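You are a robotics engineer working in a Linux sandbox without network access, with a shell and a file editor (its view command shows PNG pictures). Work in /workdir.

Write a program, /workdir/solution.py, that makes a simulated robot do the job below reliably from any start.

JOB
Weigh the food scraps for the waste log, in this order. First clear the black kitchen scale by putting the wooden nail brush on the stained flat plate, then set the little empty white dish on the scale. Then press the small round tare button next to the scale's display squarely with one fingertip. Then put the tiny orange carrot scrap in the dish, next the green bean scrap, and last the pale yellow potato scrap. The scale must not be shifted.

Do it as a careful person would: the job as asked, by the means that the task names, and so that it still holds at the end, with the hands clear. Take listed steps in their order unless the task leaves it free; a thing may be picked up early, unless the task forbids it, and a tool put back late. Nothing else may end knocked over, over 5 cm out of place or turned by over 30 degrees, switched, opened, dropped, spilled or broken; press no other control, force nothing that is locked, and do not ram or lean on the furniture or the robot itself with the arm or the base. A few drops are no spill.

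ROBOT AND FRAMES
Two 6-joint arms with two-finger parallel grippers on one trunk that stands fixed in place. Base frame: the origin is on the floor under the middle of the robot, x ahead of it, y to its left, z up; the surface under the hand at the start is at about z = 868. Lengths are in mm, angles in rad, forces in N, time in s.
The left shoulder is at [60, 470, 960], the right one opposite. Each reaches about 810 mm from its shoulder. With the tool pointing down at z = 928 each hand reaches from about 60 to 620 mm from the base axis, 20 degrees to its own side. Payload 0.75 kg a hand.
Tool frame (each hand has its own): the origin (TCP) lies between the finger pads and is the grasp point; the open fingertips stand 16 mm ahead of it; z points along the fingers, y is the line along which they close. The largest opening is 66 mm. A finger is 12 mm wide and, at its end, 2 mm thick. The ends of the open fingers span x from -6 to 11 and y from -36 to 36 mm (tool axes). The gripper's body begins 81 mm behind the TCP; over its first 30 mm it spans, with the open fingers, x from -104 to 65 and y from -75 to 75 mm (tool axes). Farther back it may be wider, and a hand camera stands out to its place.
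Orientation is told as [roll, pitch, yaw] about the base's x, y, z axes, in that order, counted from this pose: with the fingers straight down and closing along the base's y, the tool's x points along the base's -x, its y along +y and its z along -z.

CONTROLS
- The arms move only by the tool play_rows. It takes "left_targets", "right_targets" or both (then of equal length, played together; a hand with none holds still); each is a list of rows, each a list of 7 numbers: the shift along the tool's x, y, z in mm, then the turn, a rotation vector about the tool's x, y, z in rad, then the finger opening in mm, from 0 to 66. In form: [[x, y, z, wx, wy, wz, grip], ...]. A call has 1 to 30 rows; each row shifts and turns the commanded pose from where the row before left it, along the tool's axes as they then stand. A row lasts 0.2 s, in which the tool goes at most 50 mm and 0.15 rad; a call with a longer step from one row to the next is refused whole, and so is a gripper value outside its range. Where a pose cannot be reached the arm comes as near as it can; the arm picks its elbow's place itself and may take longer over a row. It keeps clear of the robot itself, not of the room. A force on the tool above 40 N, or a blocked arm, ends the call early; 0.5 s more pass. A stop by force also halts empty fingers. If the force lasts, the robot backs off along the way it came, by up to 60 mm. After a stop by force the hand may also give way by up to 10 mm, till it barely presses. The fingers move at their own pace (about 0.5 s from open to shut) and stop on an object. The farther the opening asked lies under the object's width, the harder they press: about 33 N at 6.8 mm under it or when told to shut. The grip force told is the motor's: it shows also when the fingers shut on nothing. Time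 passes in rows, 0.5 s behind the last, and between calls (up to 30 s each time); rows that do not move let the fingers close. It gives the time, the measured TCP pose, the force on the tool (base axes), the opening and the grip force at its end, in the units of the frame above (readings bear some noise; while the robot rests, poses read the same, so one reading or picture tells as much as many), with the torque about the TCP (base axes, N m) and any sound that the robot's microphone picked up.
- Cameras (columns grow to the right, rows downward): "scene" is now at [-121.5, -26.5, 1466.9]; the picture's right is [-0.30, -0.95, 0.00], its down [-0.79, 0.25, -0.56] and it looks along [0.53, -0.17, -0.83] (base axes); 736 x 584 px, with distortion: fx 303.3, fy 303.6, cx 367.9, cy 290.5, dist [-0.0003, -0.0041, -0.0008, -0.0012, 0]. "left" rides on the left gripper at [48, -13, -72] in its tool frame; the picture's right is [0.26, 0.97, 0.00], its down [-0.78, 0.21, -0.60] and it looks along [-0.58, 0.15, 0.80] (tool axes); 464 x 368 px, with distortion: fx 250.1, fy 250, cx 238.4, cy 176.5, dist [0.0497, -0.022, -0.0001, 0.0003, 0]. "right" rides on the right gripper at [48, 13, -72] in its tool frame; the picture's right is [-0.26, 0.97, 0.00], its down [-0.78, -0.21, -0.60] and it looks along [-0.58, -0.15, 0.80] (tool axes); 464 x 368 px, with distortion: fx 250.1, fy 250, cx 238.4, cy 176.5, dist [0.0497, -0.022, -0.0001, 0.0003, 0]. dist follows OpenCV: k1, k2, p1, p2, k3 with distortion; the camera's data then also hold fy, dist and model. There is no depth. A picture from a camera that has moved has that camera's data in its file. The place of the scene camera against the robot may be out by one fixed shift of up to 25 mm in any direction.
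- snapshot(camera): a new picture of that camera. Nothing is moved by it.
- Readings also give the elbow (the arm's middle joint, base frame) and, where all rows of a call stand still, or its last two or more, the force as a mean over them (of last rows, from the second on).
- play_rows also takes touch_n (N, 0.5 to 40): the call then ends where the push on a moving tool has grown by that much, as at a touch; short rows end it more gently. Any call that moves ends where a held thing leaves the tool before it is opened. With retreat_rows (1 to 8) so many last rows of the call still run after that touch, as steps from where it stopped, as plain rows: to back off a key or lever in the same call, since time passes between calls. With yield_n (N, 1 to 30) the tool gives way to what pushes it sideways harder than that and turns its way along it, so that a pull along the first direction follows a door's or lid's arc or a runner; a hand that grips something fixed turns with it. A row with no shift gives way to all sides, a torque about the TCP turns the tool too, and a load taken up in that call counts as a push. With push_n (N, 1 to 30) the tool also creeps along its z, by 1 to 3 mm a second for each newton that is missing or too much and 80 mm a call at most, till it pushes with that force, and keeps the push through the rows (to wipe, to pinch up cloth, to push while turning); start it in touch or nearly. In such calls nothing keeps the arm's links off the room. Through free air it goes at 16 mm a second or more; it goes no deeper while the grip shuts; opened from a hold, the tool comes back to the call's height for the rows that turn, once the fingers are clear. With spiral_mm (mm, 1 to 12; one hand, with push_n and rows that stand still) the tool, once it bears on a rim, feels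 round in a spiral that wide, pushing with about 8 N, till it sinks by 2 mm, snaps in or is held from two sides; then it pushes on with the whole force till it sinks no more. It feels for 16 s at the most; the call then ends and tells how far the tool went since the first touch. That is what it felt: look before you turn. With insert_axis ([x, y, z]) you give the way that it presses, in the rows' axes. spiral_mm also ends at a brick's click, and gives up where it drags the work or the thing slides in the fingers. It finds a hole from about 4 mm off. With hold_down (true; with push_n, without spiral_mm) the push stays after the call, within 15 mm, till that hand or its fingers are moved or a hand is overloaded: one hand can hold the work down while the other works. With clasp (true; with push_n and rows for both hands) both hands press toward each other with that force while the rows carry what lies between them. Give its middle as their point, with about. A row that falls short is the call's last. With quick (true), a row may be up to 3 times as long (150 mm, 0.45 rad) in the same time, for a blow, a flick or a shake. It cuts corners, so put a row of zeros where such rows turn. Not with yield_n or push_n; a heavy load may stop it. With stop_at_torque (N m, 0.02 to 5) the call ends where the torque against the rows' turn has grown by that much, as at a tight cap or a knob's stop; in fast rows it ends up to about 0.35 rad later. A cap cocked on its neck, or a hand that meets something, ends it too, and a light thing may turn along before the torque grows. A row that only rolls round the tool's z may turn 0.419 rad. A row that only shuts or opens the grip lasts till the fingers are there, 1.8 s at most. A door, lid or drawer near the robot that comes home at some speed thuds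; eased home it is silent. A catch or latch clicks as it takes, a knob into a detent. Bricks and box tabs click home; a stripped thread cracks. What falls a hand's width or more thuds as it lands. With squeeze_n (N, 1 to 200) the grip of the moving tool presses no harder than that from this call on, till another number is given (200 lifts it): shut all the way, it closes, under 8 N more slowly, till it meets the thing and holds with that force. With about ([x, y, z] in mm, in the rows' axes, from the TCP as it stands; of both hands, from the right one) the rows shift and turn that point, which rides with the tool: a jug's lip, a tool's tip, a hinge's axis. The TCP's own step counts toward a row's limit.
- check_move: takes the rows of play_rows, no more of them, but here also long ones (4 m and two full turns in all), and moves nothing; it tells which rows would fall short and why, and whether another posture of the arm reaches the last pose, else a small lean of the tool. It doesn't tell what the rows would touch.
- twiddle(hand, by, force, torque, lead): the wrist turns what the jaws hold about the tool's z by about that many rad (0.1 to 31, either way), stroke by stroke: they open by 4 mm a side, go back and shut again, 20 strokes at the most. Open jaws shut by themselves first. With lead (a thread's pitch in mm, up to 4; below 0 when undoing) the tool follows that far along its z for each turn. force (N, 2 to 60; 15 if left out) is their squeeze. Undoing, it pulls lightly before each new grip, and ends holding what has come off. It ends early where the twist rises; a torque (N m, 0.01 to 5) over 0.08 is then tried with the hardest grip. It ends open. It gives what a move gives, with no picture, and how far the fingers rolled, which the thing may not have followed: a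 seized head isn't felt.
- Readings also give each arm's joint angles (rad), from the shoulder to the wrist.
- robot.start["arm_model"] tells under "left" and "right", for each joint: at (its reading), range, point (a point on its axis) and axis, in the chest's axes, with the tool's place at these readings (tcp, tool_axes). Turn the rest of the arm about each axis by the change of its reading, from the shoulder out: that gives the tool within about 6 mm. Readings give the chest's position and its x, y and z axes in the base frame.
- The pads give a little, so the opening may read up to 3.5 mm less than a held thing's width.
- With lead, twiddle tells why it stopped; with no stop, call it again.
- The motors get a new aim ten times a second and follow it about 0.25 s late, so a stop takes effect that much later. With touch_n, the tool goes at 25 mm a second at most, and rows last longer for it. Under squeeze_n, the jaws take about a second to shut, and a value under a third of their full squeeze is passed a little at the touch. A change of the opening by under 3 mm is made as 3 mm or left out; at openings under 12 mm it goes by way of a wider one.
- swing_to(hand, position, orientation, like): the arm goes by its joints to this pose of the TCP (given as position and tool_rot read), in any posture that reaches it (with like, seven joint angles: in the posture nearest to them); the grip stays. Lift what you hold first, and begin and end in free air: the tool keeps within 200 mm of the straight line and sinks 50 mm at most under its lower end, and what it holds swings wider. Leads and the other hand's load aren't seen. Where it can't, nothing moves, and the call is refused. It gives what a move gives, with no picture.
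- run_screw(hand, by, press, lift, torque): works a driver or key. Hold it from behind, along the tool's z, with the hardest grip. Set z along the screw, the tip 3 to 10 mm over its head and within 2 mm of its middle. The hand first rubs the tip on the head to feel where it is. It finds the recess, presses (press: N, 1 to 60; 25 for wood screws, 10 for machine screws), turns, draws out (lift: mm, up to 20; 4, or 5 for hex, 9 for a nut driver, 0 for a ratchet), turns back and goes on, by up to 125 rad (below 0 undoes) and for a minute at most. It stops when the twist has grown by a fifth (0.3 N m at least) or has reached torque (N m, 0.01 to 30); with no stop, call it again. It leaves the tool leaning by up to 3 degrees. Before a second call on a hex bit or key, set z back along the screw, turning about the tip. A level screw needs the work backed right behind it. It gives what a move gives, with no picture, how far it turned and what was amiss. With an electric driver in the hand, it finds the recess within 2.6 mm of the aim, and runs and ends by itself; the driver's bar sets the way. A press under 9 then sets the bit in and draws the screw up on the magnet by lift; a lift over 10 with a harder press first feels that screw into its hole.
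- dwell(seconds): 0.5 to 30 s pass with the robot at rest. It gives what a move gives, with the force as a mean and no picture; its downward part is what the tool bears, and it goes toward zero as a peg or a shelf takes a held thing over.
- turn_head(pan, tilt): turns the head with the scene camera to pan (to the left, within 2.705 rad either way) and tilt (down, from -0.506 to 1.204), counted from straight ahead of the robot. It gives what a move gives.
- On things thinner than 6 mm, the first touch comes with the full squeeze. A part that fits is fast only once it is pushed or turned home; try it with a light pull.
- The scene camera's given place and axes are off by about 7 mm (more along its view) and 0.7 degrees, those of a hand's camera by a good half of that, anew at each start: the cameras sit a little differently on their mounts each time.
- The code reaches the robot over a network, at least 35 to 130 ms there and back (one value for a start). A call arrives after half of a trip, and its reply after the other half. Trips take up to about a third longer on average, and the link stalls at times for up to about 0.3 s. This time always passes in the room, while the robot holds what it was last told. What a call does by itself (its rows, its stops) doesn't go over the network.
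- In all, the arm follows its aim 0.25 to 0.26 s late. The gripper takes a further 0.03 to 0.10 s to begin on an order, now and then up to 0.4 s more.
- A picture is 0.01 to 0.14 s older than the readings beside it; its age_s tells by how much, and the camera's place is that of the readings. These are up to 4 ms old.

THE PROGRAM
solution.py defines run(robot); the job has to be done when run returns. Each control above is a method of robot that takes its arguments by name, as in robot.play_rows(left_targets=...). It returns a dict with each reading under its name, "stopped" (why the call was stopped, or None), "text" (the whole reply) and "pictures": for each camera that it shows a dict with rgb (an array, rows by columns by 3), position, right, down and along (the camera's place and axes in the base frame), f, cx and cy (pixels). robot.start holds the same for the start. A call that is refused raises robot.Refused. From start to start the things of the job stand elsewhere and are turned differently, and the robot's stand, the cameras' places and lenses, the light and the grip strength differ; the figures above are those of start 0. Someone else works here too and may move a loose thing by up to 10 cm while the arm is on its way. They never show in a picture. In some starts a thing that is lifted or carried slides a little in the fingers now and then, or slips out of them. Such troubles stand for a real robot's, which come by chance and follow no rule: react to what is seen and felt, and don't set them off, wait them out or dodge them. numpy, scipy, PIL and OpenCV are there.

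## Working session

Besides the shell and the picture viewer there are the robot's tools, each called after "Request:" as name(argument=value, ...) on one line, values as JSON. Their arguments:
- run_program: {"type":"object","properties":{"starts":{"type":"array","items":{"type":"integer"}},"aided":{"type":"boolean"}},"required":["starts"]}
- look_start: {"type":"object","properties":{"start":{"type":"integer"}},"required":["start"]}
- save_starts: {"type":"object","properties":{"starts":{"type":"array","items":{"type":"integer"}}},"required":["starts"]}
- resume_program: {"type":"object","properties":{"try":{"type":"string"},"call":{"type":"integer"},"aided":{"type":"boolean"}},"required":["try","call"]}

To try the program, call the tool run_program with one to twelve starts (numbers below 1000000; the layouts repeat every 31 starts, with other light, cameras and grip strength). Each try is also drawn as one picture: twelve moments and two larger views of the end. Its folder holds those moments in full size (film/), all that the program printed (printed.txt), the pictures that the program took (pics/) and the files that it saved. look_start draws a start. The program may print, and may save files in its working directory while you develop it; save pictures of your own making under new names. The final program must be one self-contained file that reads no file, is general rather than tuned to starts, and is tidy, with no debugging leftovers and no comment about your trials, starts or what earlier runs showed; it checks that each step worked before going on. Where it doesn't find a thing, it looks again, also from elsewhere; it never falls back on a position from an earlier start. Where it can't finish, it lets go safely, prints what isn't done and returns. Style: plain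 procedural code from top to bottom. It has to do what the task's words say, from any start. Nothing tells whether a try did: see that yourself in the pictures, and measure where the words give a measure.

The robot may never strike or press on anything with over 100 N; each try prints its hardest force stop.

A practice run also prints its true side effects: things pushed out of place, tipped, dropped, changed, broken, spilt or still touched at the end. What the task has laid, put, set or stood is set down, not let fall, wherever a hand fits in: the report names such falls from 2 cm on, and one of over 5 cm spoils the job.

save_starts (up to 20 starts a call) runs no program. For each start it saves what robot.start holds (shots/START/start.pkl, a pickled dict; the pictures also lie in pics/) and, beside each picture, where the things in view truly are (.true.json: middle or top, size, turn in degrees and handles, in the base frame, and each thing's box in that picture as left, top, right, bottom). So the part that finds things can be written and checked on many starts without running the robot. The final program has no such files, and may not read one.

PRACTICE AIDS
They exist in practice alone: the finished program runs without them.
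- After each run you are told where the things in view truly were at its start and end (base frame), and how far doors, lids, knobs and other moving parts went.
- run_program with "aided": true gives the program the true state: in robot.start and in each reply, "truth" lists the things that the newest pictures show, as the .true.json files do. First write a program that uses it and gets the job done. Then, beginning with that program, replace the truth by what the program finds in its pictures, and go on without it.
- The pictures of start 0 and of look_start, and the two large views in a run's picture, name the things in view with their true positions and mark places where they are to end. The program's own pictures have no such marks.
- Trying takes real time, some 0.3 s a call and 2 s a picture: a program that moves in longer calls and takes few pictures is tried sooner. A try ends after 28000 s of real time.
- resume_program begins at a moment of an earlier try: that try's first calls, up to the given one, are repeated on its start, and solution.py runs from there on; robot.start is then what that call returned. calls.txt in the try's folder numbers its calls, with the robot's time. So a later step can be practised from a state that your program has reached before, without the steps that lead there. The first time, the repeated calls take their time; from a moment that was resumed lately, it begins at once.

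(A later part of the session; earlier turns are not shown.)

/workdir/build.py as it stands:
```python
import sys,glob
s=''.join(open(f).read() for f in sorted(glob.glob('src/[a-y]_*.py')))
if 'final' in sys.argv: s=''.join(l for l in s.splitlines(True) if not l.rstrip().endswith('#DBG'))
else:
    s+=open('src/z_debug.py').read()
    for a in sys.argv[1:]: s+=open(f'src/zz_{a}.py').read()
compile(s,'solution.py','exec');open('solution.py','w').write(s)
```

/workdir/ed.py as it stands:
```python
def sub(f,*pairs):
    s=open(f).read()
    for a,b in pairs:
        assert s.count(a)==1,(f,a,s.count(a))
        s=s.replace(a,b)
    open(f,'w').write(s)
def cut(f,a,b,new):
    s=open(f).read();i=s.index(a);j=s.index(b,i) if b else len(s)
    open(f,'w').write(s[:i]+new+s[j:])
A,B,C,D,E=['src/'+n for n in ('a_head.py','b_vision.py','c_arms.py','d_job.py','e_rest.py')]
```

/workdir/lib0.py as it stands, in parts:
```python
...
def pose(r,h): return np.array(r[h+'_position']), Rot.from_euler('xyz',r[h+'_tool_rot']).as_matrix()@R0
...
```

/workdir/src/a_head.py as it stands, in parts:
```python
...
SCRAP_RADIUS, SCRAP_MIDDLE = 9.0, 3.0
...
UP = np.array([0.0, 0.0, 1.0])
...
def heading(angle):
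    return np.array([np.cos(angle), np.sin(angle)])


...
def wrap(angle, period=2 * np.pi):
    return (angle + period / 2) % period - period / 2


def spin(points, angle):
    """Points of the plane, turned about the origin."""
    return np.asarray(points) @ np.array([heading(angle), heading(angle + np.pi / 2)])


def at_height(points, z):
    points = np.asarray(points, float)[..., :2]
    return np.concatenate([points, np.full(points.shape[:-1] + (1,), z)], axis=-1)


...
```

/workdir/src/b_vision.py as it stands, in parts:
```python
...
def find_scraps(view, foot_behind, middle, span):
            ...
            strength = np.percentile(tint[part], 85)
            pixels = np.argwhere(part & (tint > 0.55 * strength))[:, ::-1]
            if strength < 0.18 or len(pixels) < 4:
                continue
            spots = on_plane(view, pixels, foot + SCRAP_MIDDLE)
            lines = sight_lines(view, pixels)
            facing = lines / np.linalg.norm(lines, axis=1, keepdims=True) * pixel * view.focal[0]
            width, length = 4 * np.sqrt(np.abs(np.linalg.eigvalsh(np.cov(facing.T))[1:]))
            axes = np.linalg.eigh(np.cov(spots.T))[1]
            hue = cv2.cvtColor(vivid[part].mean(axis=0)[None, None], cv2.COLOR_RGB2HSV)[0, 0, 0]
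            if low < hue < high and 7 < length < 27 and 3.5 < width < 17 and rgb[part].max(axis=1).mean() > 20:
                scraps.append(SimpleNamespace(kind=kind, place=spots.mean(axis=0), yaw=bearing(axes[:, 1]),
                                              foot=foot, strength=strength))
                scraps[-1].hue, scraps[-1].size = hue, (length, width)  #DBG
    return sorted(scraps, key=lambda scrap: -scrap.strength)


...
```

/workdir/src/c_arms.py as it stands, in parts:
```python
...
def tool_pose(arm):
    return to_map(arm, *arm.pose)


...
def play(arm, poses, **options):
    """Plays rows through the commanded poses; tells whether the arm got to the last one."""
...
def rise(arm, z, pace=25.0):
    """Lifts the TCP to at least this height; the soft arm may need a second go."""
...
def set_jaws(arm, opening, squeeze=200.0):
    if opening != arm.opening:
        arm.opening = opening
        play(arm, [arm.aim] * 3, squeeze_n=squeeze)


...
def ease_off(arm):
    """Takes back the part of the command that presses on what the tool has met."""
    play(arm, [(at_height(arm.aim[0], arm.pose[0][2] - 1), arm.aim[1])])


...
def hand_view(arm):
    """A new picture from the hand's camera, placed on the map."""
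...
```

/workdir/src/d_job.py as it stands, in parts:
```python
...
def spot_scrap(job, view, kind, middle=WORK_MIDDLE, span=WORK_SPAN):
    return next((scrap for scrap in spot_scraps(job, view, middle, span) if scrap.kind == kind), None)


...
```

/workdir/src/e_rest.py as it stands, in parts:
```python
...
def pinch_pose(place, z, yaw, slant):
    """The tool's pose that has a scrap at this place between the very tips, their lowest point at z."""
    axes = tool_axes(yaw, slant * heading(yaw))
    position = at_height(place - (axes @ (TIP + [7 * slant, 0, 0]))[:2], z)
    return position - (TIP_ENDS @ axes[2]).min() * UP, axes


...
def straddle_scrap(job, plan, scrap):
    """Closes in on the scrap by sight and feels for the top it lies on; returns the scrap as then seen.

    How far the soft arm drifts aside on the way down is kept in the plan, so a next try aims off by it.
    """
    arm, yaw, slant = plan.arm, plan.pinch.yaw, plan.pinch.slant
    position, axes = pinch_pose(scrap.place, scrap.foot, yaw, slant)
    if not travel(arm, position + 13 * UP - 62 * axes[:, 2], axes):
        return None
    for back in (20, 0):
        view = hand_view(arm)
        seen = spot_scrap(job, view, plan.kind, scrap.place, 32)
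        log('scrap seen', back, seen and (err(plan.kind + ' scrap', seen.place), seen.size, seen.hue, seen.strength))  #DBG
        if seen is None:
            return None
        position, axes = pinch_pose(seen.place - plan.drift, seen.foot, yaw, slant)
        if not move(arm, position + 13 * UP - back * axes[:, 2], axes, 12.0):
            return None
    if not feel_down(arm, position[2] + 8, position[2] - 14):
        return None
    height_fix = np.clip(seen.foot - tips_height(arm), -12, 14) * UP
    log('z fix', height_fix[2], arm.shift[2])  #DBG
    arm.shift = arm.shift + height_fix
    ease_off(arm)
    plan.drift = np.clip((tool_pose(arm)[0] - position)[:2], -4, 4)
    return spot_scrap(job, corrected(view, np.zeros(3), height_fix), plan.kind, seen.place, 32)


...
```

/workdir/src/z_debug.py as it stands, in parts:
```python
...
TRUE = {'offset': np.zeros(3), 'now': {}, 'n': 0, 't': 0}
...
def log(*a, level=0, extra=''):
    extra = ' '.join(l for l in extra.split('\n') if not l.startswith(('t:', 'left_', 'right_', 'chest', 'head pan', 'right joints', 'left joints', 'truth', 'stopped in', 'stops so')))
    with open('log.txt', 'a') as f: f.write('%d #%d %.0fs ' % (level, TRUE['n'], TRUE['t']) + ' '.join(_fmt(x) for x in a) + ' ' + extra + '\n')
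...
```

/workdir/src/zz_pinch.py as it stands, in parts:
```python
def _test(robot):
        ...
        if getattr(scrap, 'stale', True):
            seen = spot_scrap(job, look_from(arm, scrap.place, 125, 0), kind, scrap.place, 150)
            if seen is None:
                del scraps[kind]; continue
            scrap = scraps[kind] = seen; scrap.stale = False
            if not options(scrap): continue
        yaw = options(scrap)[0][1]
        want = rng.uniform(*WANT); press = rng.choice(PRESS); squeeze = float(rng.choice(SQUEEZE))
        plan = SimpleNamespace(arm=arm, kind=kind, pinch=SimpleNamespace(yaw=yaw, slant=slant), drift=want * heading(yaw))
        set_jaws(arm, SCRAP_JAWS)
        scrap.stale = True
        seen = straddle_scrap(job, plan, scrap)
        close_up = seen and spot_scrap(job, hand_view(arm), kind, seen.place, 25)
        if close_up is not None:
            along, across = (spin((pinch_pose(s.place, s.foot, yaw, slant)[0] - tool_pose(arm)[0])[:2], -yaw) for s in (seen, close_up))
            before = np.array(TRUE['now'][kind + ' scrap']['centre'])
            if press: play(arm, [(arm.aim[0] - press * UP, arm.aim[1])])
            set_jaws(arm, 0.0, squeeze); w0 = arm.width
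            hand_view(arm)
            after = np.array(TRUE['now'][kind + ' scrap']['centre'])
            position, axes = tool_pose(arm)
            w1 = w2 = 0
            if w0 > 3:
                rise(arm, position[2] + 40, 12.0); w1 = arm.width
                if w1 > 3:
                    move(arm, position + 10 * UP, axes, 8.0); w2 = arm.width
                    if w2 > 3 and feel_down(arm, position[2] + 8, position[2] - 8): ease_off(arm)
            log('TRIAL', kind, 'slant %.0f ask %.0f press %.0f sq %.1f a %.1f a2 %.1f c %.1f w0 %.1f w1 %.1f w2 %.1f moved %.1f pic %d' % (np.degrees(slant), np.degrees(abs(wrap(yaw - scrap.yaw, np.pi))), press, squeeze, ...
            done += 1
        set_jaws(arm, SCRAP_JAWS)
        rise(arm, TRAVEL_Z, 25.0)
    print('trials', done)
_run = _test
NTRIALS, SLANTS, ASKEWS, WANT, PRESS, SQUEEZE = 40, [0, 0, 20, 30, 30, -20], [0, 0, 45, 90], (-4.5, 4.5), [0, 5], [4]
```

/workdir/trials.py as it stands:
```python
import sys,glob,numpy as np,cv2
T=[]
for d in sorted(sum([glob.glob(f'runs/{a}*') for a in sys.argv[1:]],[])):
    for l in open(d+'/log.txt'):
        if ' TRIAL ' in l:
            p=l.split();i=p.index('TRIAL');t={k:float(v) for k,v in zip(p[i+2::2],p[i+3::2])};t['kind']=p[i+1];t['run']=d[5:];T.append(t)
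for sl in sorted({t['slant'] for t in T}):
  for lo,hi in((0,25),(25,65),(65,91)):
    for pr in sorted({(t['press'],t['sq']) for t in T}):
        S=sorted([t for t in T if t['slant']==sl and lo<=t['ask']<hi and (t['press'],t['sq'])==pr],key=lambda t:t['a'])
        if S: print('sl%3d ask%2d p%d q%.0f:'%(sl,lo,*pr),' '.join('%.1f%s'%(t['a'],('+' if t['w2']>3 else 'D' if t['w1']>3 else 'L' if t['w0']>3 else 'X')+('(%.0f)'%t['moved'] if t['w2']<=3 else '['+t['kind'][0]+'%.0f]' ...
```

```bash
cd /workdir && cat > /tmp/x.py <<'E'
from ed import *
sub(E,("TIP + [7 * slant, 0, 0]","TIP + [12 * slant, 0, 0]"),
('''    ease_off(arm)
    plan.drift''','''    plan.drift'''))
sub(B,('''            axes = np.linalg.eigh(np.cov(spots.T))[1]
''','''            skew = SCRAP_MIDDLE / 2 * (place - view.position[:2]) / (view.position[2] - foot)
            axes = np.linalg.eigh(np.cov(spots.T) - np.outer(skew, skew))[1]
'''))
sub('src/zz_pinch.py',('''            if press: play(arm, [(arm.aim[0] - press * UP, arm.aim[1])])
            set_jaws(arm, 0.0, squeeze); w0 = arm.width
''','''            if press:
                arm.opening = 0.0
                ok = play(arm, [(at_height(arm.aim[0], z), arm.aim[1]) for z in np.linspace(arm.aim[0][2], arm.pose[0][2] - 1, 28)], squeeze_n=squeeze)
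                play(arm, [arm.aim] * 2)
            else:
                ease_off(arm); set_jaws(arm, 0.0, squeeze)
            w0 = arm.width
'''),
("40, [0, 0, 20, 30, 30, -20], [0, 0, 45, 90], (-4.5, 4.5), [0, 5], [4]","45, [0, 18, 18, 30, 30, -20], [0, 0, 0, 45, 90], (-3, 3), [0, 1, 1], [4]"),
("drift=want * heading(yaw))","drift=(want + 6 * max(slant - 0.3, 0)) * heading(yaw))"))
E
PYTHONPATH=.:$PYTHONPATH python3 /tmp/x.py && python3 build.py pinch
```

```text
(no output)
```

Request:
run_program(starts=[23,9,27,30], aided=true)

```text
start 23: the program ran to its end; ended at 2173 s after 1638 calls; force stops 1, the hardest at 40 N; side effects: none; picture: runs/020_start23/film.png
truly, at the start (base frame, mm): nail brush middle [315.0, -99.0, 903.0], turned -86.0 degrees; used plate middle [583.0, -85.0, 878.0], turned 177.0 degrees; tablet dish middle [416.0, 121.0, 883.0], turned -158.0 degrees; kitchen scale pan top [315.0, -99.0, 886.0], turned -86.0 degrees; kitchen scale tare button middle [215.0, -161.0, 887.0], slid to -0.0 (shut 0.0, open 2.0); bean scrap middle [413.0, -293.0, 871.0], turned -28.0 degrees; potato scrap middle [442.0, -405.0, 871.0], turned -124.0 degrees; kitchen scale middle [297.0, -100.0, 877.0], turned -86.0 degrees; dial middle [290.0, -385.0, 916.0], turned to 0.0 degrees (shut 0.0, open 355.0); kitchen timer middle [290.0, -385.0, 885.0], turned -90.0 degrees; fork middle [749.0, -490.0, 890.0], turned 20.0 degrees; main switch middle [809.0, 396.0, 941.0], turned to 0.0 degrees (shut 0.0, open 90.0)
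truly, at the end (base frame, mm): nail brush middle [315.0, -99.0, 903.0], turned -86.0 degrees; used plate middle [583.0, -85.0, 878.0], turned 177.0 degrees; tablet dish middle [416.0, 121.0, 883.0], turned -158.0 degrees; kitchen scale pan top [315.0, -99.0, 886.0], turned -86.0 degrees; kitchen scale tare button middle [215.0, -161.0, 887.0], slid to -0.0 (shut 0.0, open 2.0); carrot scrap middle [363.0, -206.0, 871.0], turned -69.0 degrees; bean scrap middle [374.0, -275.0, 870.0], turned 159.0 degrees; potato scrap middle [364.0, -394.0, 871.0], turned -138.0 degrees; kitchen scale middle [297.0, -100.0, 877.0], turned -86.0 degrees; dial middle [290.0, -385.0, 916.0], turned to 0.0 degrees (shut 0.0, open 355.0); kitchen timer middle [290.0, -385.0, 885.0], turned -90.0 degrees
truly, parts that move: kitchen scale tare button slides from 0 (shut) to 2 (open) mm: -0 at the start, -0 to -0 on the way, -0 at the end; dial turns from 0 (shut) to 355 (open) degrees: 0 at the start, 0 to 0 on the way, 0 at the end; main switch turns from 0 (shut) to 90 (open) degrees: 0 at the start, 0 to 0 on the way, 0 at the end; top bench drawer unit drawer slides from 0 (shut) to 475 (open) mm: 0 at the start, 0 to 0 on the way, 0 at the end; second bench drawer unit drawer slides from 0 (shut) to 475 (open) mm: 0 at the start, 0 to 0 on the way, 0 at the end; left bench cupboard door turns from 0 (shut) to 108 (open) degrees: 0 at the start, 0 to 0 on the way, 0 at the end
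trials 45

start 9: the program ran to its end; ended at 768 s after 613 calls; force stops 0; side effects: none; picture: runs/020_start9/film.png
truly, at the start (base frame, mm): nail brush middle [368.0, 64.0, 903.0], turned -94.0 degrees; used plate middle [600.0, 80.0, 878.0], turned -90.0 degrees; tablet dish middle [421.0, 315.0, 883.0], turned 40.0 degrees; kitchen scale pan top [368.0, 64.0, 886.0], turned -94.0 degrees; kitchen scale tare button middle [261.0, 16.0, 887.0], slid to -0.0 (shut 0.0, open 2.0); carrot scrap middle [483.0, -119.0, 871.0], turned 106.0 degrees; bean scrap middle [456.0, -164.0, 871.0], turned 71.0 degrees; potato scrap middle [419.0, -181.0, 871.0], turned 155.0 degrees; kitchen scale middle [350.0, 65.0, 877.0], turned -94.0 degrees; dial middle [340.0, -200.0, 916.0], turned to 0.0 degrees (shut 0.0, open 355.0); kitchen timer middle [340.0, -200.0, 885.0], turned -90.0 degrees; top bench drawer unit drawer middle [518.0, 200.0, 744.0], slid to 0.0 (shut 0.0, open 475.0)
truly, at the end (base frame, mm): nail brush middle [368.0, 64.0, 903.0], turned -94.0 degrees; used plate middle [600.0, 80.0, 878.0], turned -90.0 degrees; tablet dish middle [421.0, 315.0, 883.0], turned 40.0 degrees; kitchen scale pan top [368.0, 64.0, 886.0], turned -94.0 degrees; kitchen scale tare button middle [261.0, 16.0, 887.0], slid to -0.0 (shut 0.0, open 2.0); carrot scrap middle [476.0, -179.0, 871.0], turned 173.0 degrees; bean scrap middle [486.0, -218.0, 871.0], turned 15.0 degrees; potato scrap middle [432.0, -180.0, 871.0], turned -145.0 degrees; kitchen scale middle [350.0, 65.0, 877.0], turned -94.0 degrees; dial middle [340.0, -200.0, 916.0], turned to 0.0 degrees (shut 0.0, open 355.0); kitchen timer middle [340.0, -200.0, 885.0], turned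 -90.0 degrees; fork middle [799.0, -305.0, 890.0], turned 20.0 degrees
truly, parts that move: kitchen scale tare button slides from 0 (shut) to 2 (open) mm: -0 at the start, -0 to -0 on the way, -0 at the end; dial turns from 0 (shut) to 355 (open) degrees: 0 at the start, 0 to 0 on the way, 0 at the end; top bench drawer unit drawer slides from 0 (shut) to 475 (open) mm: 0 at the start, 0 to 0 on the way, 0 at the end; second bench drawer unit drawer slides from 0 (shut) to 475 (open) mm: 0 at the start, 0 to 0 on the way, 0 at the end; left bench cupboard door turns from 0 (shut) to 108 (open) degrees: 0 at the start, 0 to 0 on the way, 0 at the end
trials 15

start 27: the program ran to its end; ended at 2225 s after 1818 calls; force stops 0; side effects: none; picture: runs/020_start27/film.png
truly, at the start (base frame, mm): nail brush middle [300.0, 41.0, 903.0], turned -94.0 degrees; used plate middle [597.0, 110.0, 878.0], turned -60.0 degrees; tablet dish middle [311.0, 342.0, 883.0], turned -79.0 degrees; kitchen scale pan top [300.0, 41.0, 886.0], turned -94.0 degrees; kitchen scale tare button middle [193.0, -7.0, 887.0], slid to -0.0 (shut 0.0, open 2.0); carrot scrap middle [420.0, -186.0, 871.0], turned -108.0 degrees; bean scrap middle [421.0, -116.0, 871.0], turned 38.0 degrees; potato scrap middle [394.0, -76.0, 871.0], turned -152.0 degrees; kitchen scale middle [282.0, 42.0, 877.0], turned -94.0 degrees; dial middle [290.0, -216.0, 916.0], turned to 0.0 degrees (shut 0.0, open 355.0); kitchen timer middle [290.0, -216.0, 885.0], turned -90.0 degrees; top bench drawer unit drawer middle [468.0, 300.0, 744.0], slid to 0.0 (shut 0.0, open 475.0)
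truly, at the end (base frame, mm): nail brush middle [300.0, 41.0, 903.0], turned -94.0 degrees; used plate middle [597.0, 110.0, 878.0], turned -60.0 degrees; tablet dish middle [311.0, 342.0, 883.0], turned -79.0 degrees; kitchen scale pan top [300.0, 41.0, 886.0], turned -94.0 degrees; kitchen scale tare button middle [193.0, -7.0, 887.0], slid to -0.0 (shut 0.0, open 2.0); carrot scrap middle [369.0, -215.0, 871.0], turned 121.0 degrees; bean scrap middle [365.0, -231.0, 871.0], turned -52.0 degrees; potato scrap middle [619.0, -93.0, 871.0], turned -160.0 degrees; kitchen scale middle [282.0, 42.0, 877.0], turned -94.0 degrees; dial middle [290.0, -216.0, 916.0], turned to 0.0 degrees (shut 0.0, open 355.0); kitchen timer middle [290.0, -216.0, 885.0], turned -90.0 degrees; fork middle [749.0, -320.0, 890.0], turned 20.0 degrees; slotted spoon middle [780.0, -432.0, 890.0], turned -105.0 degrees; fork middle [840.0, -207.0, 893.0], turned 69.0 degrees
truly, parts that move: kitchen scale tare button slides from 0 (shut) to 2 (open) mm: -0 at the start, -0 to -0 on the way, -0 at the end; dial turns from 0 (shut) to 355 (open) degrees: 0 at the start, 0 to 0 on the way, 0 at the end; top bench drawer unit drawer slides from 0 (shut) to 475 (open) mm: 0 at the start, 0 to 0 on the way, 0 at the end; second bench drawer unit drawer slides from 0 (shut) to 475 (open) mm: 0 at the start, 0 to 0 on the way, 0 at the end; left bench cupboard door turns from 0 (shut) to 108 (open) degrees: 0 at the start, 0 to 0 on the way, 0 at the end
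trials 40

start 30: the program ran to its end; ended at 2270 s after 1685 calls; force stops 0; side effects: none; picture: runs/020_start30/film.png
truly, at the start (base frame, mm): nail brush middle [320.0, -8.0, 903.0], turned -76.0 degrees; used plate middle [550.0, 23.0, 878.0], turned 3.0 degrees; tablet dish middle [325.0, 232.0, 883.0], turned 42.0 degrees; kitchen scale pan top [320.0, -8.0, 886.0], turned -76.0 degrees; kitchen scale tare button middle [232.0, -86.0, 887.0], slid to -0.0 (shut 0.0, open 2.0); carrot scrap middle [298.0, -179.0, 871.0], turned -161.0 degrees; bean scrap middle [464.0, -237.0, 871.0], turned 2.0 degrees; potato scrap middle [318.0, -142.0, 871.0], turned 85.0 degrees; kitchen scale middle [303.0, -12.0, 877.0], turned -76.0 degrees; dial middle [261.0, -280.0, 916.0], turned to 0.0 degrees (shut 0.0, open 355.0); kitchen timer middle [261.0, -280.0, 885.0], turned -90.0 degrees; top bench drawer unit drawer middle [468.0, 200.0, 744.0], slid to 0.0 (shut 0.0, open 475.0)
truly, at the end (base frame, mm): nail brush middle [320.0, -8.0, 903.0], turned -76.0 degrees; used plate middle [550.0, 23.0, 878.0], turned 3.0 degrees; tablet dish middle [325.0, 232.0, 883.0], turned 42.0 degrees; kitchen scale pan top [320.0, -8.0, 886.0], turned -76.0 degrees; kitchen scale tare button middle [232.0, -86.0, 887.0], slid to -0.0 (shut 0.0, open 2.0); carrot scrap middle [322.0, -161.0, 871.0], turned 82.0 degrees; bean scrap middle [29.0, -211.0, 49.0], turned -155.0 degrees; potato scrap middle [221.0, -141.0, 871.0], turned 113.0 degrees; kitchen scale middle [303.0, -12.0, 877.0], turned -76.0 degrees; dial middle [261.0, -280.0, 916.0], turned to 0.0 degrees (shut 0.0, open 355.0); kitchen timer middle [261.0, -280.0, 885.0],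 turned -90.0 degrees
truly, parts that move: kitchen scale tare button slides from 0 (shut) to 2 (open) mm: -0 at the start, -0 to -0 on the way, -0 at the end; dial turns from 0 (shut) to 355 (open) degrees: 0 at the start, 0 to 0 on the way, 0 at the end; top bench drawer unit drawer slides from 0 (shut) to 475 (open) mm: 0 at the start, 0 to 0 on the way, 0 at the end; second bench drawer unit drawer slides from 0 (shut) to 475 (open) mm: 0 at the start, 0 to 0 on the way, 0 at the end; left bench cupboard door turns from 0 (shut) to 108 (open) degrees: 0 at the start, 0 to 0 on the way, 0 at the end; right bench cupboard door turns from 0 (shut) to 108 (open) degrees: 0 at the start, 0 to 0 on the way, 0 at the end
trials 45
```

```bash
cd /workdir && python3 trials.py 020
```

```text
sl-20 ask 0 p0 q4: -2.5+[c6] -2.3+[c4] -1.8+[p10]
sl-20 ask 0 p1 q4: -8.5X(-63) -4.2X(3) -2.9+[c9] -2.2+[p10] -1.8+[b9] -1.4X(3) 0.1+[b9] 0.1+[b9] 0.4+[b9] 1.8+[c5]
sl-20 ask25 p0 q4: -5.1+[p10] -2.7L(-0) 1.1X(13)
sl-20 ask25 p1 q4: -2.0L(-2) -1.2X(48) 0.9+[p9] 2.7X(9) 3.1X(36)
sl-20 ask65 p0 q4: 0.2+[b16] 0.7D(-0) 1.2+[b16]
sl-20 ask65 p1 q4: -3.9L(-3) -3.4+[b16] -0.2+[b16] 1.0+[b16] 2.5+[c16]
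sl  0 ask 0 p0 q4: -1.8+[p10] -1.7+[b8] -1.4+[c10] -1.0+[c10] -0.7+[p10] 0.7+[c5] 1.3+[b10]
sl  0 ask 0 p1 q4: -3.3+[c9] -2.6+[c10] -2.5+[b9] -2.4+[c9] -2.2+[b5] -1.9+[c10] -1.6+[b8] -1.5+[c9] -0.8X(-7) -0.8+[c10] -0.6+[c10] -0.3+[b10] 1.0+[c10] 2.1+[b10] 4.6X(-2)
sl  0 ask25 p0 q4: -0.8+[c13] 2.5X(51)
sl  0 ask25 p1 q4: -5.1X(-13) -2.6+[p11] -0.1+[p12] 1.2+[b4] 3.1+[b13]
sl  0 ask65 p1 q4: -3.1+[c16] 1.5+[c16] 1.9+[c16]
sl 18 ask 0 p0 q4: -3.6+[p10] -3.1+[p10] 1.6+[b9] 1.6L(0) 2.3+[p10] 4.0X(173) 5.8L(5)
sl 18 ask 0 p1 q4: -6.3X(-41) -3.4+[c10] -2.8+[c10] -1.1+[c9] -0.4+[c10] -0.1X(-2) 0.1+[p10] 0.5+[p10] 0.6+[p10] 1.3+[b9] 1.9+[c5] 2.3L(-1) 2.5+[b9] 3.6+[c6]
sl 18 ask25 p0 q4: -1.0+[c6] 1.5X(-13) 1.5X(-26) 1.5L(11)
sl 18 ask25 p1 q4: -6.0X(-12) -2.2X(-22) -1.0+[b13] -0.6+[p10] 1.2X(-15) 2.7L(0)
sl 18 ask65 p0 q4: -7.4X(-36) -4.8+[b16] -2.7+[c16] 2.6+[b16]
sl 18 ask65 p1 q4: -5.1+[b15] -3.5X(-10) -3.5X(-8) -2.5+[p16] -2.2+[c16] 1.1+[c16] 1.5+[c16] 1.8+[c17] 2.1+[p16]
sl 30 ask 0 p0 q4: -12.3X(0) -5.5L(0) -4.1+[b6] -3.2+[p10] -1.9+[p10] -0.8+[c10] -0.7+[b10] 0.7L(1) 0.8+[b5] 3.4+[b10]
sl 30 ask 0 p1 q4: -5.8L(-1) -3.7L(-0) -3.2X(-108) -1.9+[b9] -1.7+[b8] -1.1+[c10] -0.5+[c5] 1.6+[b10] 1.8+[b8] 2.4L(-1) 3.6X(4) 6.7X(9)
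sl 30 ask25 p0 q4: -10.7X(-10) 1.0+[c5]
sl 30 ask25 p1 q4: -11.6X(0) -5.0L(0) -4.3X(-25) -1.9X(-5) 3.5X(11)
sl 30 ask65 p0 q4: -0.4X(-31) 1.2+[c16] 4.1+[c16]
sl 30 ask65 p1 q4: -5.3X(-2) -3.8+[c16] -2.1X(-18) -0.7X(-10) -0.2+[c16] 0.3+[b16] 1.9L(1) 2.3+[c17]
```

```bash
cd /workdir && grep -B7 -A2 "stopped" runs/020_start23/log.txt | grep -v "left the tool" | grep -B7 -A2 "force" | cut -c1-260 | head -30; cat > /tmp/x.py <<'E'
from ed import *
sub(E,("TIP + [12 * slant, 0, 0]","TIP + [14.5 * slant, 0, 0]"))
sub('src/zz_pinch.py',
("45, [0, 18, 18, 30, 30, -20], [0, 0, 0, 45, 90], (-3, 3), [0, 1, 1], [4]","45, [0, 0, 18, 30, -20], [0, 0, 25, 45, 65, 90], (-1.5, 1.5), [0], [1, 2]"),
("drift=(want + 6 * max(slant - 0.3, 0)) * heading(yaw))","drift=(want - 5 * max(slant - 0.2, 0)) * heading(yaw))"),
("            w0 = arm.width\n","            w00 = arm.width\n            if w00 > 18: play(arm, [(arm.aim[0] + 2 * UP, arm.aim[1])] * 5)\n            w0 = arm.width; log('FIRST', squeeze, w00, w0)\n"))
E
PYTHONPATH=.:$PYTHONPATH python3 /tmp/x.py && python3 build.py pinch
```

```text
2 #512 682s play right 1 [ 407.1 -312.2  877.7] [5.7 0.9 7.1] [2.2, -0.6, 6.8] 28.10  
2 #513 683s play right 1 [ 407.1 -312.2  876.2] [6.2 0.9 7.9] [3.3, 0.6, 14.7] 27.80  
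2 #514 684s play right 1 [ 407.1 -312.2  874.7] [6.3 0.9 9.4] [1.5, -1.9, 17.4] 28.10  
0 #514 684s touch right at 879.5 in 893.78 871.78 steps [ 1.5  1.5  1.   1.2  2.5  0.3  0.7 -0. ] trail 9.39 push 17.40 7.10 
0 #514 684s z fix 6.27 -4.60 
1 #515 684s pic 78 right _test 
2 #516 685s play right 1 [ 407.1 -312.2  883.1] [5.7 0.8 1.1] [-0.7, -0.7, -0.7] 27.80  
0 #517 687s play right 3 [ 411.6 -310.6  884.9] [0. 0. 0.] [-0.8, 1.6, 2.0] 6.00 stopped in row 1 (right hand): the force on the tool passed its limit at 40 N (the readings are from after the stop); the commanded pose is now the measured one 
1 #518 687s pic 79 right _test 
2 #519 689s play right 8 [ 414.2 -310.   935.3] [-2.4 -0.7 -9. ] [3.2, 1.8, -7.7] 0.00  
```

Request:
run_program(starts=[23,15,27,30], aided=true)

```text
start 23: the program ran to its end; ended at 741 s after 637 calls; force stops 0; side effects: none; picture: runs/021_start23/film.png
truly, at the start (base frame, mm): nail brush middle [315.0, -99.0, 903.0], turned -86.0 degrees; used plate middle [583.0, -85.0, 878.0], turned 177.0 degrees; tablet dish middle [416.0, 121.0, 883.0], turned -158.0 degrees; kitchen scale pan top [315.0, -99.0, 886.0], turned -86.0 degrees; kitchen scale tare button middle [215.0, -161.0, 887.0], slid to -0.0 (shut 0.0, open 2.0); bean scrap middle [413.0, -293.0, 871.0], turned -28.0 degrees; potato scrap middle [442.0, -405.0, 871.0], turned -124.0 degrees; kitchen scale middle [297.0, -100.0, 877.0], turned -86.0 degrees; dial middle [290.0, -385.0, 916.0], turned to 0.0 degrees (shut 0.0, open 355.0); kitchen timer middle [290.0, -385.0, 885.0], turned -90.0 degrees; fork middle [749.0, -490.0, 890.0], turned 20.0 degrees; main switch middle [809.0, 396.0, 941.0], turned to 0.0 degrees (shut 0.0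, open 90.0)
truly, at the end (base frame, mm): nail brush middle [315.0, -99.0, 903.0], turned -86.0 degrees; used plate middle [583.0, -85.0, 878.0], turned 177.0 degrees; tablet dish middle [416.0, 121.0, 883.0], turned -158.0 degrees; kitchen scale pan top [315.0, -99.0, 886.0], turned -86.0 degrees; kitchen scale tare button middle [215.0, -161.0, 887.0], slid to -0.0 (shut 0.0, open 2.0); carrot scrap middle [279.0, -222.0, 871.0], turned -145.0 degrees; bean scrap middle [396.0, -221.0, 871.0], turned 7.0 degrees; potato scrap middle [620.0, -459.0, 871.0], turned -164.0 degrees; kitchen scale middle [297.0, -100.0, 877.0], turned -86.0 degrees; dial middle [290.0, -385.0, 916.0], turned to 0.0 degrees (shut 0.0, open 355.0); kitchen timer middle [290.0, -385.0, 885.0], turned -90.0 degrees; fork middle [749.0, -490.0, 890.0], turned 20.0 degrees; slotted spoon middle [780.0, -602.0, 890.0], turned -105.0 degrees; fork middle [840.0, -377.0, 893.0], turned 69.0 degrees
truly, parts that move: kitchen scale tare button slides from 0 (shut) to 2 (open) mm: -0 at the start, -0 to -0 on the way, -0 at the end; dial turns from 0 (shut) to 355 (open) degrees: 0 at the start, 0 to 0 on the way, 0 at the end; main switch turns from 0 (shut) to 90 (open) degrees: 0 at the start, 0 to 0 on the way, 0 at the end; top bench drawer unit drawer slides from 0 (shut) to 475 (open) mm: 0 at the start, 0 to 0 on the way, 0 at the end; second bench drawer unit drawer slides from 0 (shut) to 475 (open) mm: 0 at the start, 0 to 0 on the way, 0 at the end; left bench cupboard door turns from 0 (shut) to 108 (open) degrees: 0 at the start, 0 to 0 on the way, 0 at the end; right bench cupboard door turns from 0 (shut) to 108 (open) degrees: 0 at the start, 0 to 0 on the way, 0 at the end
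trials 19

start 15: the program ran to its end; ended at 656 s after 564 calls; force stops 0; side effects: peel is still touched; picture: runs/021_start15/film.png
truly, at the start (base frame, mm): nail brush middle [360.0, -45.0, 903.0], turned -105.0 degrees; used plate middle [591.0, -65.0, 878.0], turned 178.0 degrees; tablet dish middle [416.0, 175.0, 883.0], turned 100.0 degrees; kitchen scale pan top [360.0, -45.0, 886.0], turned -105.0 degrees; kitchen scale tare button middle [246.0, -72.0, 887.0], slid to -0.0 (shut 0.0, open 2.0); carrot scrap middle [269.0, -211.0, 871.0], turned -81.0 degrees; bean scrap middle [356.0, -282.0, 871.0], turned -136.0 degrees; potato scrap middle [408.0, -309.0, 871.0], turned 111.0 degrees; kitchen scale middle [343.0, -40.0, 877.0], turned -105.0 degrees; dial middle [290.0, -352.0, 916.0], turned to 0.0 degrees (shut 0.0, open 355.0); kitchen timer middle [290.0, -352.0, 885.0], turned -90.0 degrees; top bench drawer unit drawer middle [468.0, 200.0, 744.0], slid to 0.0 (shut 0.0, open 475.0)
truly, at the end (base frame, mm): nail brush middle [360.0, -45.0, 903.0], turned -105.0 degrees; used plate middle [591.0, -65.0, 878.0], turned 178.0 degrees; tablet dish middle [416.0, 175.0, 883.0], turned 100.0 degrees; kitchen scale pan top [360.0, -45.0, 886.0], turned -105.0 degrees; kitchen scale tare button middle [246.0, -72.0, 887.0], slid to -0.0 (shut 0.0, open 2.0); carrot scrap middle [126.0, 9.0, 836.0], turned -9.0 degrees; bean scrap middle [314.0, -123.0, 871.0], turned -157.0 degrees; potato scrap middle [344.0, -327.0, 871.0], turned -178.0 degrees; kitchen scale middle [343.0, -40.0, 877.0], turned -105.0 degrees; dial middle [290.0, -352.0, 916.0], turned to 0.0 degrees (shut 0.0, open 355.0); kitchen timer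 middle [290.0, -352.0, 885.0], turned -90.0 degrees
truly, parts that move: kitchen scale tare button slides from 0 (shut) to 2 (open) mm: -0 at the start, -0 to -0 on the way, -0 at the end; dial turns from 0 (shut) to 355 (open) degrees: 0 at the start, 0 to 0 on the way, 0 at the end; top bench drawer unit drawer slides from 0 (shut) to 475 (open) mm: 0 at the start, 0 to 0 on the way, 0 at the end; second bench drawer unit drawer slides from 0 (shut) to 475 (open) mm: 0 at the start, 0 to 0 on the way, 0 at the end; left bench cupboard door turns from 0 (shut) to 108 (open) degrees: 0 at the start, 0 to 0 on the way, 0 at the end
trials 16

start 27: the program ran to its end; ended at 1613 s after 1439 calls; force stops 0; side effects: peel broken; picture: runs/021_start27/film.png
truly, at the start (base frame, mm): nail brush middle [300.0, 41.0, 903.0], turned -94.0 degrees; used plate middle [597.0, 110.0, 878.0], turned -60.0 degrees; tablet dish middle [311.0, 342.0, 883.0], turned -79.0 degrees; kitchen scale pan top [300.0, 41.0, 886.0], turned -94.0 degrees; kitchen scale tare button middle [193.0, -7.0, 887.0], slid to -0.0 (shut 0.0, open 2.0); carrot scrap middle [420.0, -186.0, 871.0], turned -108.0 degrees; bean scrap middle [421.0, -116.0, 871.0], turned 38.0 degrees; potato scrap middle [394.0, -76.0, 871.0], turned -152.0 degrees; kitchen scale middle [282.0, 42.0, 877.0], turned -94.0 degrees; dial middle [290.0, -216.0, 916.0], turned to 0.0 degrees (shut 0.0, open 355.0); kitchen timer middle [290.0, -216.0, 885.0], turned -90.0 degrees; top bench drawer unit drawer middle [468.0, 300.0, 744.0], slid to 0.0 (shut 0.0, open 475.0)
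truly, at the end (base frame, mm): nail brush middle [300.0, 41.0, 903.0], turned -94.0 degrees; used plate middle [597.0, 110.0, 878.0], turned -60.0 degrees; tablet dish middle [311.0, 342.0, 883.0], turned -79.0 degrees; kitchen scale pan top [300.0, 41.0, 886.0], turned -94.0 degrees; kitchen scale tare button middle [193.0, -7.0, 887.0], slid to -0.0 (shut 0.0, open 2.0); carrot scrap middle [480.0, -73.0, 871.0], turned -7.0 degrees; bean scrap middle [441.0, 7.0, 871.0], turned 165.0 degrees; potato scrap middle [252.0, -141.0, 871.0], turned 147.0 degrees; kitchen scale middle [282.0, 42.0, 877.0], turned -94.0 degrees; dial middle [290.0, -216.0, 916.0], turned to 0.0 degrees (shut 0.0, open 355.0); kitchen timer middle [290.0, -216.0, 885.0], turned -90.0 degrees; fork middle [749.0, -320.0, 890.0], turned 20.0 degrees; fork middle [840.0, -207.0, 893.0], turned 69.0 degrees; slotted spoon middle [780.0, -432.0, 890.0], turned -105.0 degrees
truly, parts that move: kitchen scale tare button slides from 0 (shut) to 2 (open) mm: -0 at the start, -0 to -0 on the way, -0 at the end; dial turns from 0 (shut) to 355 (open) degrees: 0 at the start, 0 to 0 on the way, 0 at the end; top bench drawer unit drawer slides from 0 (shut) to 475 (open) mm: 0 at the start, 0 to 0 on the way, 0 at the end; second bench drawer unit drawer slides from 0 (shut) to 475 (open) mm: 0 at the start, 0 to 0 on the way, 0 at the end; left bench cupboard door turns from 0 (shut) to 108 (open) degrees: 0 at the start, 0 to 0 on the way, 0 at the end
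trials 38

start 30: the program ran to its end; ended at 1975 s after 1702 calls; force stops 0; side effects: none; picture: runs/021_start30/film.png
truly, at the start (base frame, mm): nail brush middle [320.0, -8.0, 903.0], turned -76.0 degrees; used plate middle [550.0, 23.0, 878.0], turned 3.0 degrees; tablet dish middle [325.0, 232.0, 883.0], turned 42.0 degrees; kitchen scale pan top [320.0, -8.0, 886.0], turned -76.0 degrees; kitchen scale tare button middle [232.0, -86.0, 887.0], slid to -0.0 (shut 0.0, open 2.0); carrot scrap middle [298.0, -179.0, 871.0], turned -161.0 degrees; bean scrap middle [464.0, -237.0, 871.0], turned 2.0 degrees; potato scrap middle [318.0, -142.0, 871.0], turned 85.0 degrees; kitchen scale middle [303.0, -12.0, 877.0], turned -76.0 degrees; dial middle [261.0, -280.0, 916.0], turned to 0.0 degrees (shut 0.0, open 355.0); kitchen timer middle [261.0, -280.0, 885.0], turned -90.0 degrees; top bench drawer unit drawer middle [468.0, 200.0, 744.0], slid to 0.0 (shut 0.0, open 475.0)
truly, at the end (base frame, mm): nail brush middle [320.0, -8.0, 903.0], turned -76.0 degrees; used plate middle [550.0, 23.0, 878.0], turned 3.0 degrees; tablet dish middle [325.0, 232.0, 883.0], turned 42.0 degrees; kitchen scale pan top [320.0, -8.0, 886.0], turned -76.0 degrees; kitchen scale tare button middle [232.0, -86.0, 887.0], slid to -0.0 (shut 0.0, open 2.0); carrot scrap middle [254.0, -167.0, 871.0], turned -68.0 degrees; bean scrap middle [475.0, -296.0, 871.0], turned 52.0 degrees; potato scrap middle [279.0, -171.0, 871.0], turned 149.0 degrees; kitchen scale middle [303.0, -12.0, 877.0], turned -76.0 degrees; dial middle [261.0, -280.0, 916.0], turned to 0.0 degrees (shut 0.0, open 355.0); kitchen timer middle [261.0, -280.0, 885.0],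 turned -90.0 degrees
truly, parts that move: kitchen scale tare button slides from 0 (shut) to 2 (open) mm: -0 at the start, -0 to -0 on the way, -0 at the end; dial turns from 0 (shut) to 355 (open) degrees: 0 at the start, 0 to 0 on the way, 0 at the end; top bench drawer unit drawer slides from 0 (shut) to 475 (open) mm: 0 at the start, 0 to 0 on the way, 0 at the end; second bench drawer unit drawer slides from 0 (shut) to 475 (open) mm: 0 at the start, 0 to 0 on the way, 0 at the end; left bench cupboard door turns from 0 (shut) to 108 (open) degrees: 0 at the start, 0 to 0 on the way, 0 at the end
trials 45
```

```bash
cd /workdir && sed -i 's/((0,25),(25,65),(65,91))/((0,15),(15,35),(35,55),(55,75),(75,91))/' trials.py && python3 trials.py 021; grep -h FIRST runs/021*/log.txt | awk '$6>18{printf "%s:%s>%s ",$5,$6,$7}'
```

```text
sl-20 ask 0 p0 q1: 0.4+[b9]
sl-20 ask 0 p0 q2: -2.2+[b9] -0.7+[b6] 1.5X(9) 2.5+[c9]
sl-20 ask15 p0 q2: -0.0X(44) 1.1+[p11]
sl-20 ask35 p0 q1: -3.9X(-6) -0.6L(5)
sl-20 ask35 p0 q2: -0.7+[b4]
sl-20 ask55 p0 q1: -2.8+[b16] -1.7X(-12) 0.6X(170) 0.7X(7) 3.7X(2)
sl-20 ask55 p0 q2: -0.2X(64)
sl-20 ask75 p0 q1: -1.2+[p16] -0.7+[b17] -0.4+[c17] -0.1+[b16] 0.2+[p16] 1.0X(8) 1.7+[p16]
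sl  0 ask 0 p0 q1: -2.2+[b10] -0.8+[p10] 0.0+[b10] 0.5+[c10] 0.8+[b10] 1.0+[b11] 1.1+[c6] 1.6+[b5] 2.9+[p10] 3.2X(1)
sl  0 ask 0 p0 q2: -0.0+[b10] 0.6X(29) 0.6+[p10] 1.0+[p10] 1.4+[p10] 3.3+[b10]
sl  0 ask15 p0 q1: -0.8X(18) 0.1X(120) 1.0+[b11]
sl  0 ask15 p0 q2: -1.9+[b10] -0.1+[b9] 2.0X(11) 3.3X(26)
sl  0 ask35 p0 q1: -2.4X(17) -1.8+[b7] 0.5L(10)
sl  0 ask35 p0 q2: -1.8+[p13] -0.8+[b10] -0.5+[c13] -0.3X(-16) 1.9+[p13]
sl  0 ask55 p0 q1: -1.8+[p15] -0.3+[b15] 0.1+[p16] 0.5X(180) 1.7+[c16] 2.3X(114)
sl  0 ask55 p0 q2: -1.1+[b16] -0.6+[b16] -0.0+[b15] 0.4+[b15] 1.2X(57) 2.3X(170)
sl  0 ask75 p0 q1: -1.4+[p16] 0.1+[b16] 0.3+[b17] 0.8+[p16] 1.5+[c17]
sl  0 ask75 p0 q2: -0.7+[p16] -0.6+[c16] 0.6+[b16] 1.3+[c17] 1.7+[p16] 2.0+[b16] 2.1+[p16]
sl 18 ask 0 p0 q1: -2.5+[p10] -0.3+[b9] 2.8L(0)
sl 18 ask 0 p0 q2: -1.0+[b6] -0.4+[c10] -0.3+[p10] 2.3+[b5]
sl 18 ask15 p0 q1: -0.8+[c10] -0.7+[c10]
sl 18 ask15 p0 q2: -4.3+[p10] -3.2+[b9] -0.2+[p11]
sl 18 ask55 p0 q1: -7.3L(-1) -2.4X(-13)
sl 18 ask55 p0 q2: -1.8X(-158) -1.7+[b7]
sl 18 ask75 p0 q1: -6.6X(-1) -4.3X(-5) -1.8+[c16]
sl 18 ask75 p0 q2: -2.3X(-17) -1.5X(-16) -0.9+[b16]
sl 30 ask 0 p0 q1: -8.6L(0)
sl 30 ask 0 p0 q2: -11.4X(-2) -3.2X(-124) 0.6+[c5] 4.5L(-0)
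sl 30 ask15 p0 q2: -7.8X(-10)
sl 30 ask35 p0 q1: -5.5X(-45) -5.3X(-22)
sl 30 ask35 p0 q2: -8.6X(0)
sl 30 ask55 p0 q1: -4.9X(-2) -2.8X(-23)
sl 30 ask55 p0 q2: -9.1X(-3) -4.8X(-3) -4.3X(-32) -3.0X(-59)
sl 30 ask75 p0 q1: -5.2X(-16)
sl 30 ask75 p0 q2: -4.3X(-91) -0.0+[b16]
1.00:28.30>28.30 1.00:21.10>13.40 
```

```bash
cd /workdir && cat > /tmp/x.py <<'E'
from ed import *
sub(E,("TIP + [14.5 * slant, 0, 0]","TIP + [np.clip(15 * slant, -4.8, 6.3), 0, 0]"))
cut('src/zz_pinch.py',"        seen = straddle_scrap(job, plan, scrap)\n","            hand_view(arm)\n            after",'''        seen = scrap
        for _ in range(3):
            seen = straddle_scrap(job, plan, seen); ease_off(arm)
            close_up = seen and spot_scrap(job, hand_view(arm), kind, seen.place, 25)
            if close_up is None: break
            along, across = (spin((pinch_pose(s.place, s.foot, yaw, slant)[0] - tool_pose(arm)[0])[:2], -yaw) for s in (seen, close_up))
            if abs(along[0]) < 2.2 and abs(across[1]) < 3.5 or _ == 2: break
            rise(arm, tool_pose(arm)[0][2] + 16, 12.0)
        if close_up is not None:
            before = np.array(TRUE['now'][kind + ' scrap']['centre'])
            log('YAWS', np.degrees([wrap(scrap.yaw - yaw, np.pi), wrap(seen.yaw - yaw, np.pi), wrap(close_up.yaw - yaw, np.pi)]), str(TRUE['now'][kind + ' scrap']), np.degrees(yaw))
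            ws = []
            for opening in ((20.5, 17.3, 14.1, 10.9, 7.7) if press == 1 else (7.7,)):
                arm.opening = opening; play(arm, [arm.aim] * 2, squeeze_n=squeeze); ws.append(arm.width)
            set_jaws(arm, 0.0, squeeze)
            w0 = arm.width; log('WS', ws, w0)
''')
sub('src/zz_pinch.py',
("45, [0, 0, 18, 30, -20], [0, 0, 25, 45, 65, 90], (-1.5, 1.5), [0], [1, 2]","40, [0, 0, 18, 30, -20], [0, 25, 45, 65, 90], (-1, 1), [1, 1, 2], [4]"),
("drift=(want - 5 * max(slant - 0.2, 0)) * heading(yaw))","drift=(want + 7 * max(slant - 0.2, 0)) * heading(yaw))"))
E
PYTHONPATH=.:$PYTHONPATH python3 /tmp/x.py && python3 build.py pinch && sed -n '38,72p' src/zz_pinch.py | cut -c1-150; grep -B22 -m1 TRIAL runs/021_start27/log.txt | tail -3; grep "^0" runs/021_start27/log.txt | grep -E "z fix|stopped|heard" | awk '!/z fix/ || ($6>4.5||$6<-4.5)' | cut -c1-200 | head -20
```

```text
        seen = scrap
        for _ in range(3):
            seen = straddle_scrap(job, plan, seen); ease_off(arm)
            close_up = seen and spot_scrap(job, hand_view(arm), kind, seen.place, 25)
            if close_up is None: break
            along, across = (spin((pinch_pose(s.place, s.foot, yaw, slant)[0] - tool_pose(arm)[0])[:2], -yaw) for s in (seen, close_up))
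            if abs(along[0]) < 2.2 and abs(across[1]) < 3.5 or _ == 2: break
            rise(arm, tool_pose(arm)[0][2] + 16, 12.0)
        if close_up is not None:
            before = np.array(TRUE['now'][kind + ' scrap']['centre'])
            log('YAWS', np.degrees([wrap(scrap.yaw - yaw, np.pi), wrap(seen.yaw - yaw, np.pi), wrap(close_up.yaw - yaw, np.pi)]), str(TRUE['now'][kind
            ws = []
            for opening in ((20.5, 17.3, 14.1, 10.9, 7.7) if press == 1 else (7.7,)):
                arm.opening = opening; play(arm, [arm.aim] * 2, squeeze_n=squeeze); ws.append(arm.width)
            set_jaws(arm, 0.0, squeeze)
            w0 = arm.width; log('WS', ws, w0)
            hand_view(arm)
            after = np.array(TRUE['now'][kind + ' scrap']['centre'])
            position, axes = tool_pose(arm)
            w1 = w2 = 0
            if w0 > 3:
                rise(arm, position[2] + 40, 12.0); w1 = arm.width
                if w1 > 3:
                    move(arm, position + 10 * UP, axes, 8.0); w2 = arm.width
                    if w2 > 3 and feel_down(arm, position[2] + 8, position[2] - 8): ease_off(arm)
            log('TRIAL', kind, 'slant %.0f ask %.0f press %.0f sq %.1f a %.1f a2 %.1f c %.1f w0 %.1f w1 %.1f w2 %.1f moved %.1f pic %d' % (np.degrees(
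            done += 1
        set_jaws(arm, SCRAP_JAWS)
        rise(arm, TRAVEL_Z, 25.0)
    print('trials', done)
_run = _test
NTRIALS, SLANTS, ASKEWS, WANT, PRESS, SQUEEZE = 40, [0, 0, 18, 30, -20], [0, 25, 45, 65, 90], (-1, 1), [1, 1, 2], [4]
0 #68 93s touch right at 883.1 in 891.67 875.67 steps [ 0.9  1.6  0.9  1.1  1.8  0.1  0.1 -0. ] trail 13.79 push 13.50 7.00 
2 #69 94s play right 1 [388.2 -79.1 880.8] [0.7 0.1 1.5] [-12.2, -16.8, -1.8] 16.00  
0 #69 94s TRIAL potato slant -20 ask 90 press 0 sq 1.0 a 1.7 a2 0.8 c 2.9 w0 16.0 w1 16.0 w2 16.0 moved 0.0 pic 10 
0 #347 410s play right 1 [389.6 -78.6 885.2] [0. 0. 0.] [6.7, 8.1, 3.7] 0.00 stopped in row 1 (right hand): the held thing left the tool; the commanded pose is now the measured one 
0 #585 664s z fix 4.67 -3.79 
0 #726 814s play right 3 [ 412.8 -156.6  886.2] [0. 0. 0.] [-6.1, -6.4, -2.5] 0.00 stopped in row 3 (right hand): the held thing left the tool; the commanded pose is now the measured one 
0 #838 934s play right 1 [ 401.5 -111.7  885.4] [0. 0. 0.] [4.8, 5.2, 1.2] 0.00 stopped in row 1 (right hand): the held thing left the tool; the commanded pose is now the measured one 
0 #1059 1179s play right 1 [ 388.7 -155.4  886.2] [0. 0. 0.] [5.6, 4.5, 1.2] 0.00 stopped in row 1 (right hand): the held thing left the tool; the commanded pose is now the measured one 
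0 #1080 1208s z fix -5.34 -0.96 
0 #1113 1247s z fix 9.39 -6.30 
0 #1118 1253s play right 8 [ 385.5 -201.7  903. ] [0. 0. 0.] [2.9, 3.4, 0.5] 0.00 stopped in row 4 (right hand): the held thing left the tool; the commanded pose is now the measured one 
0 #1136 1277s z fix -7.45 3.09 
0 #1361 1527s z fix -6.51 1.80 
```

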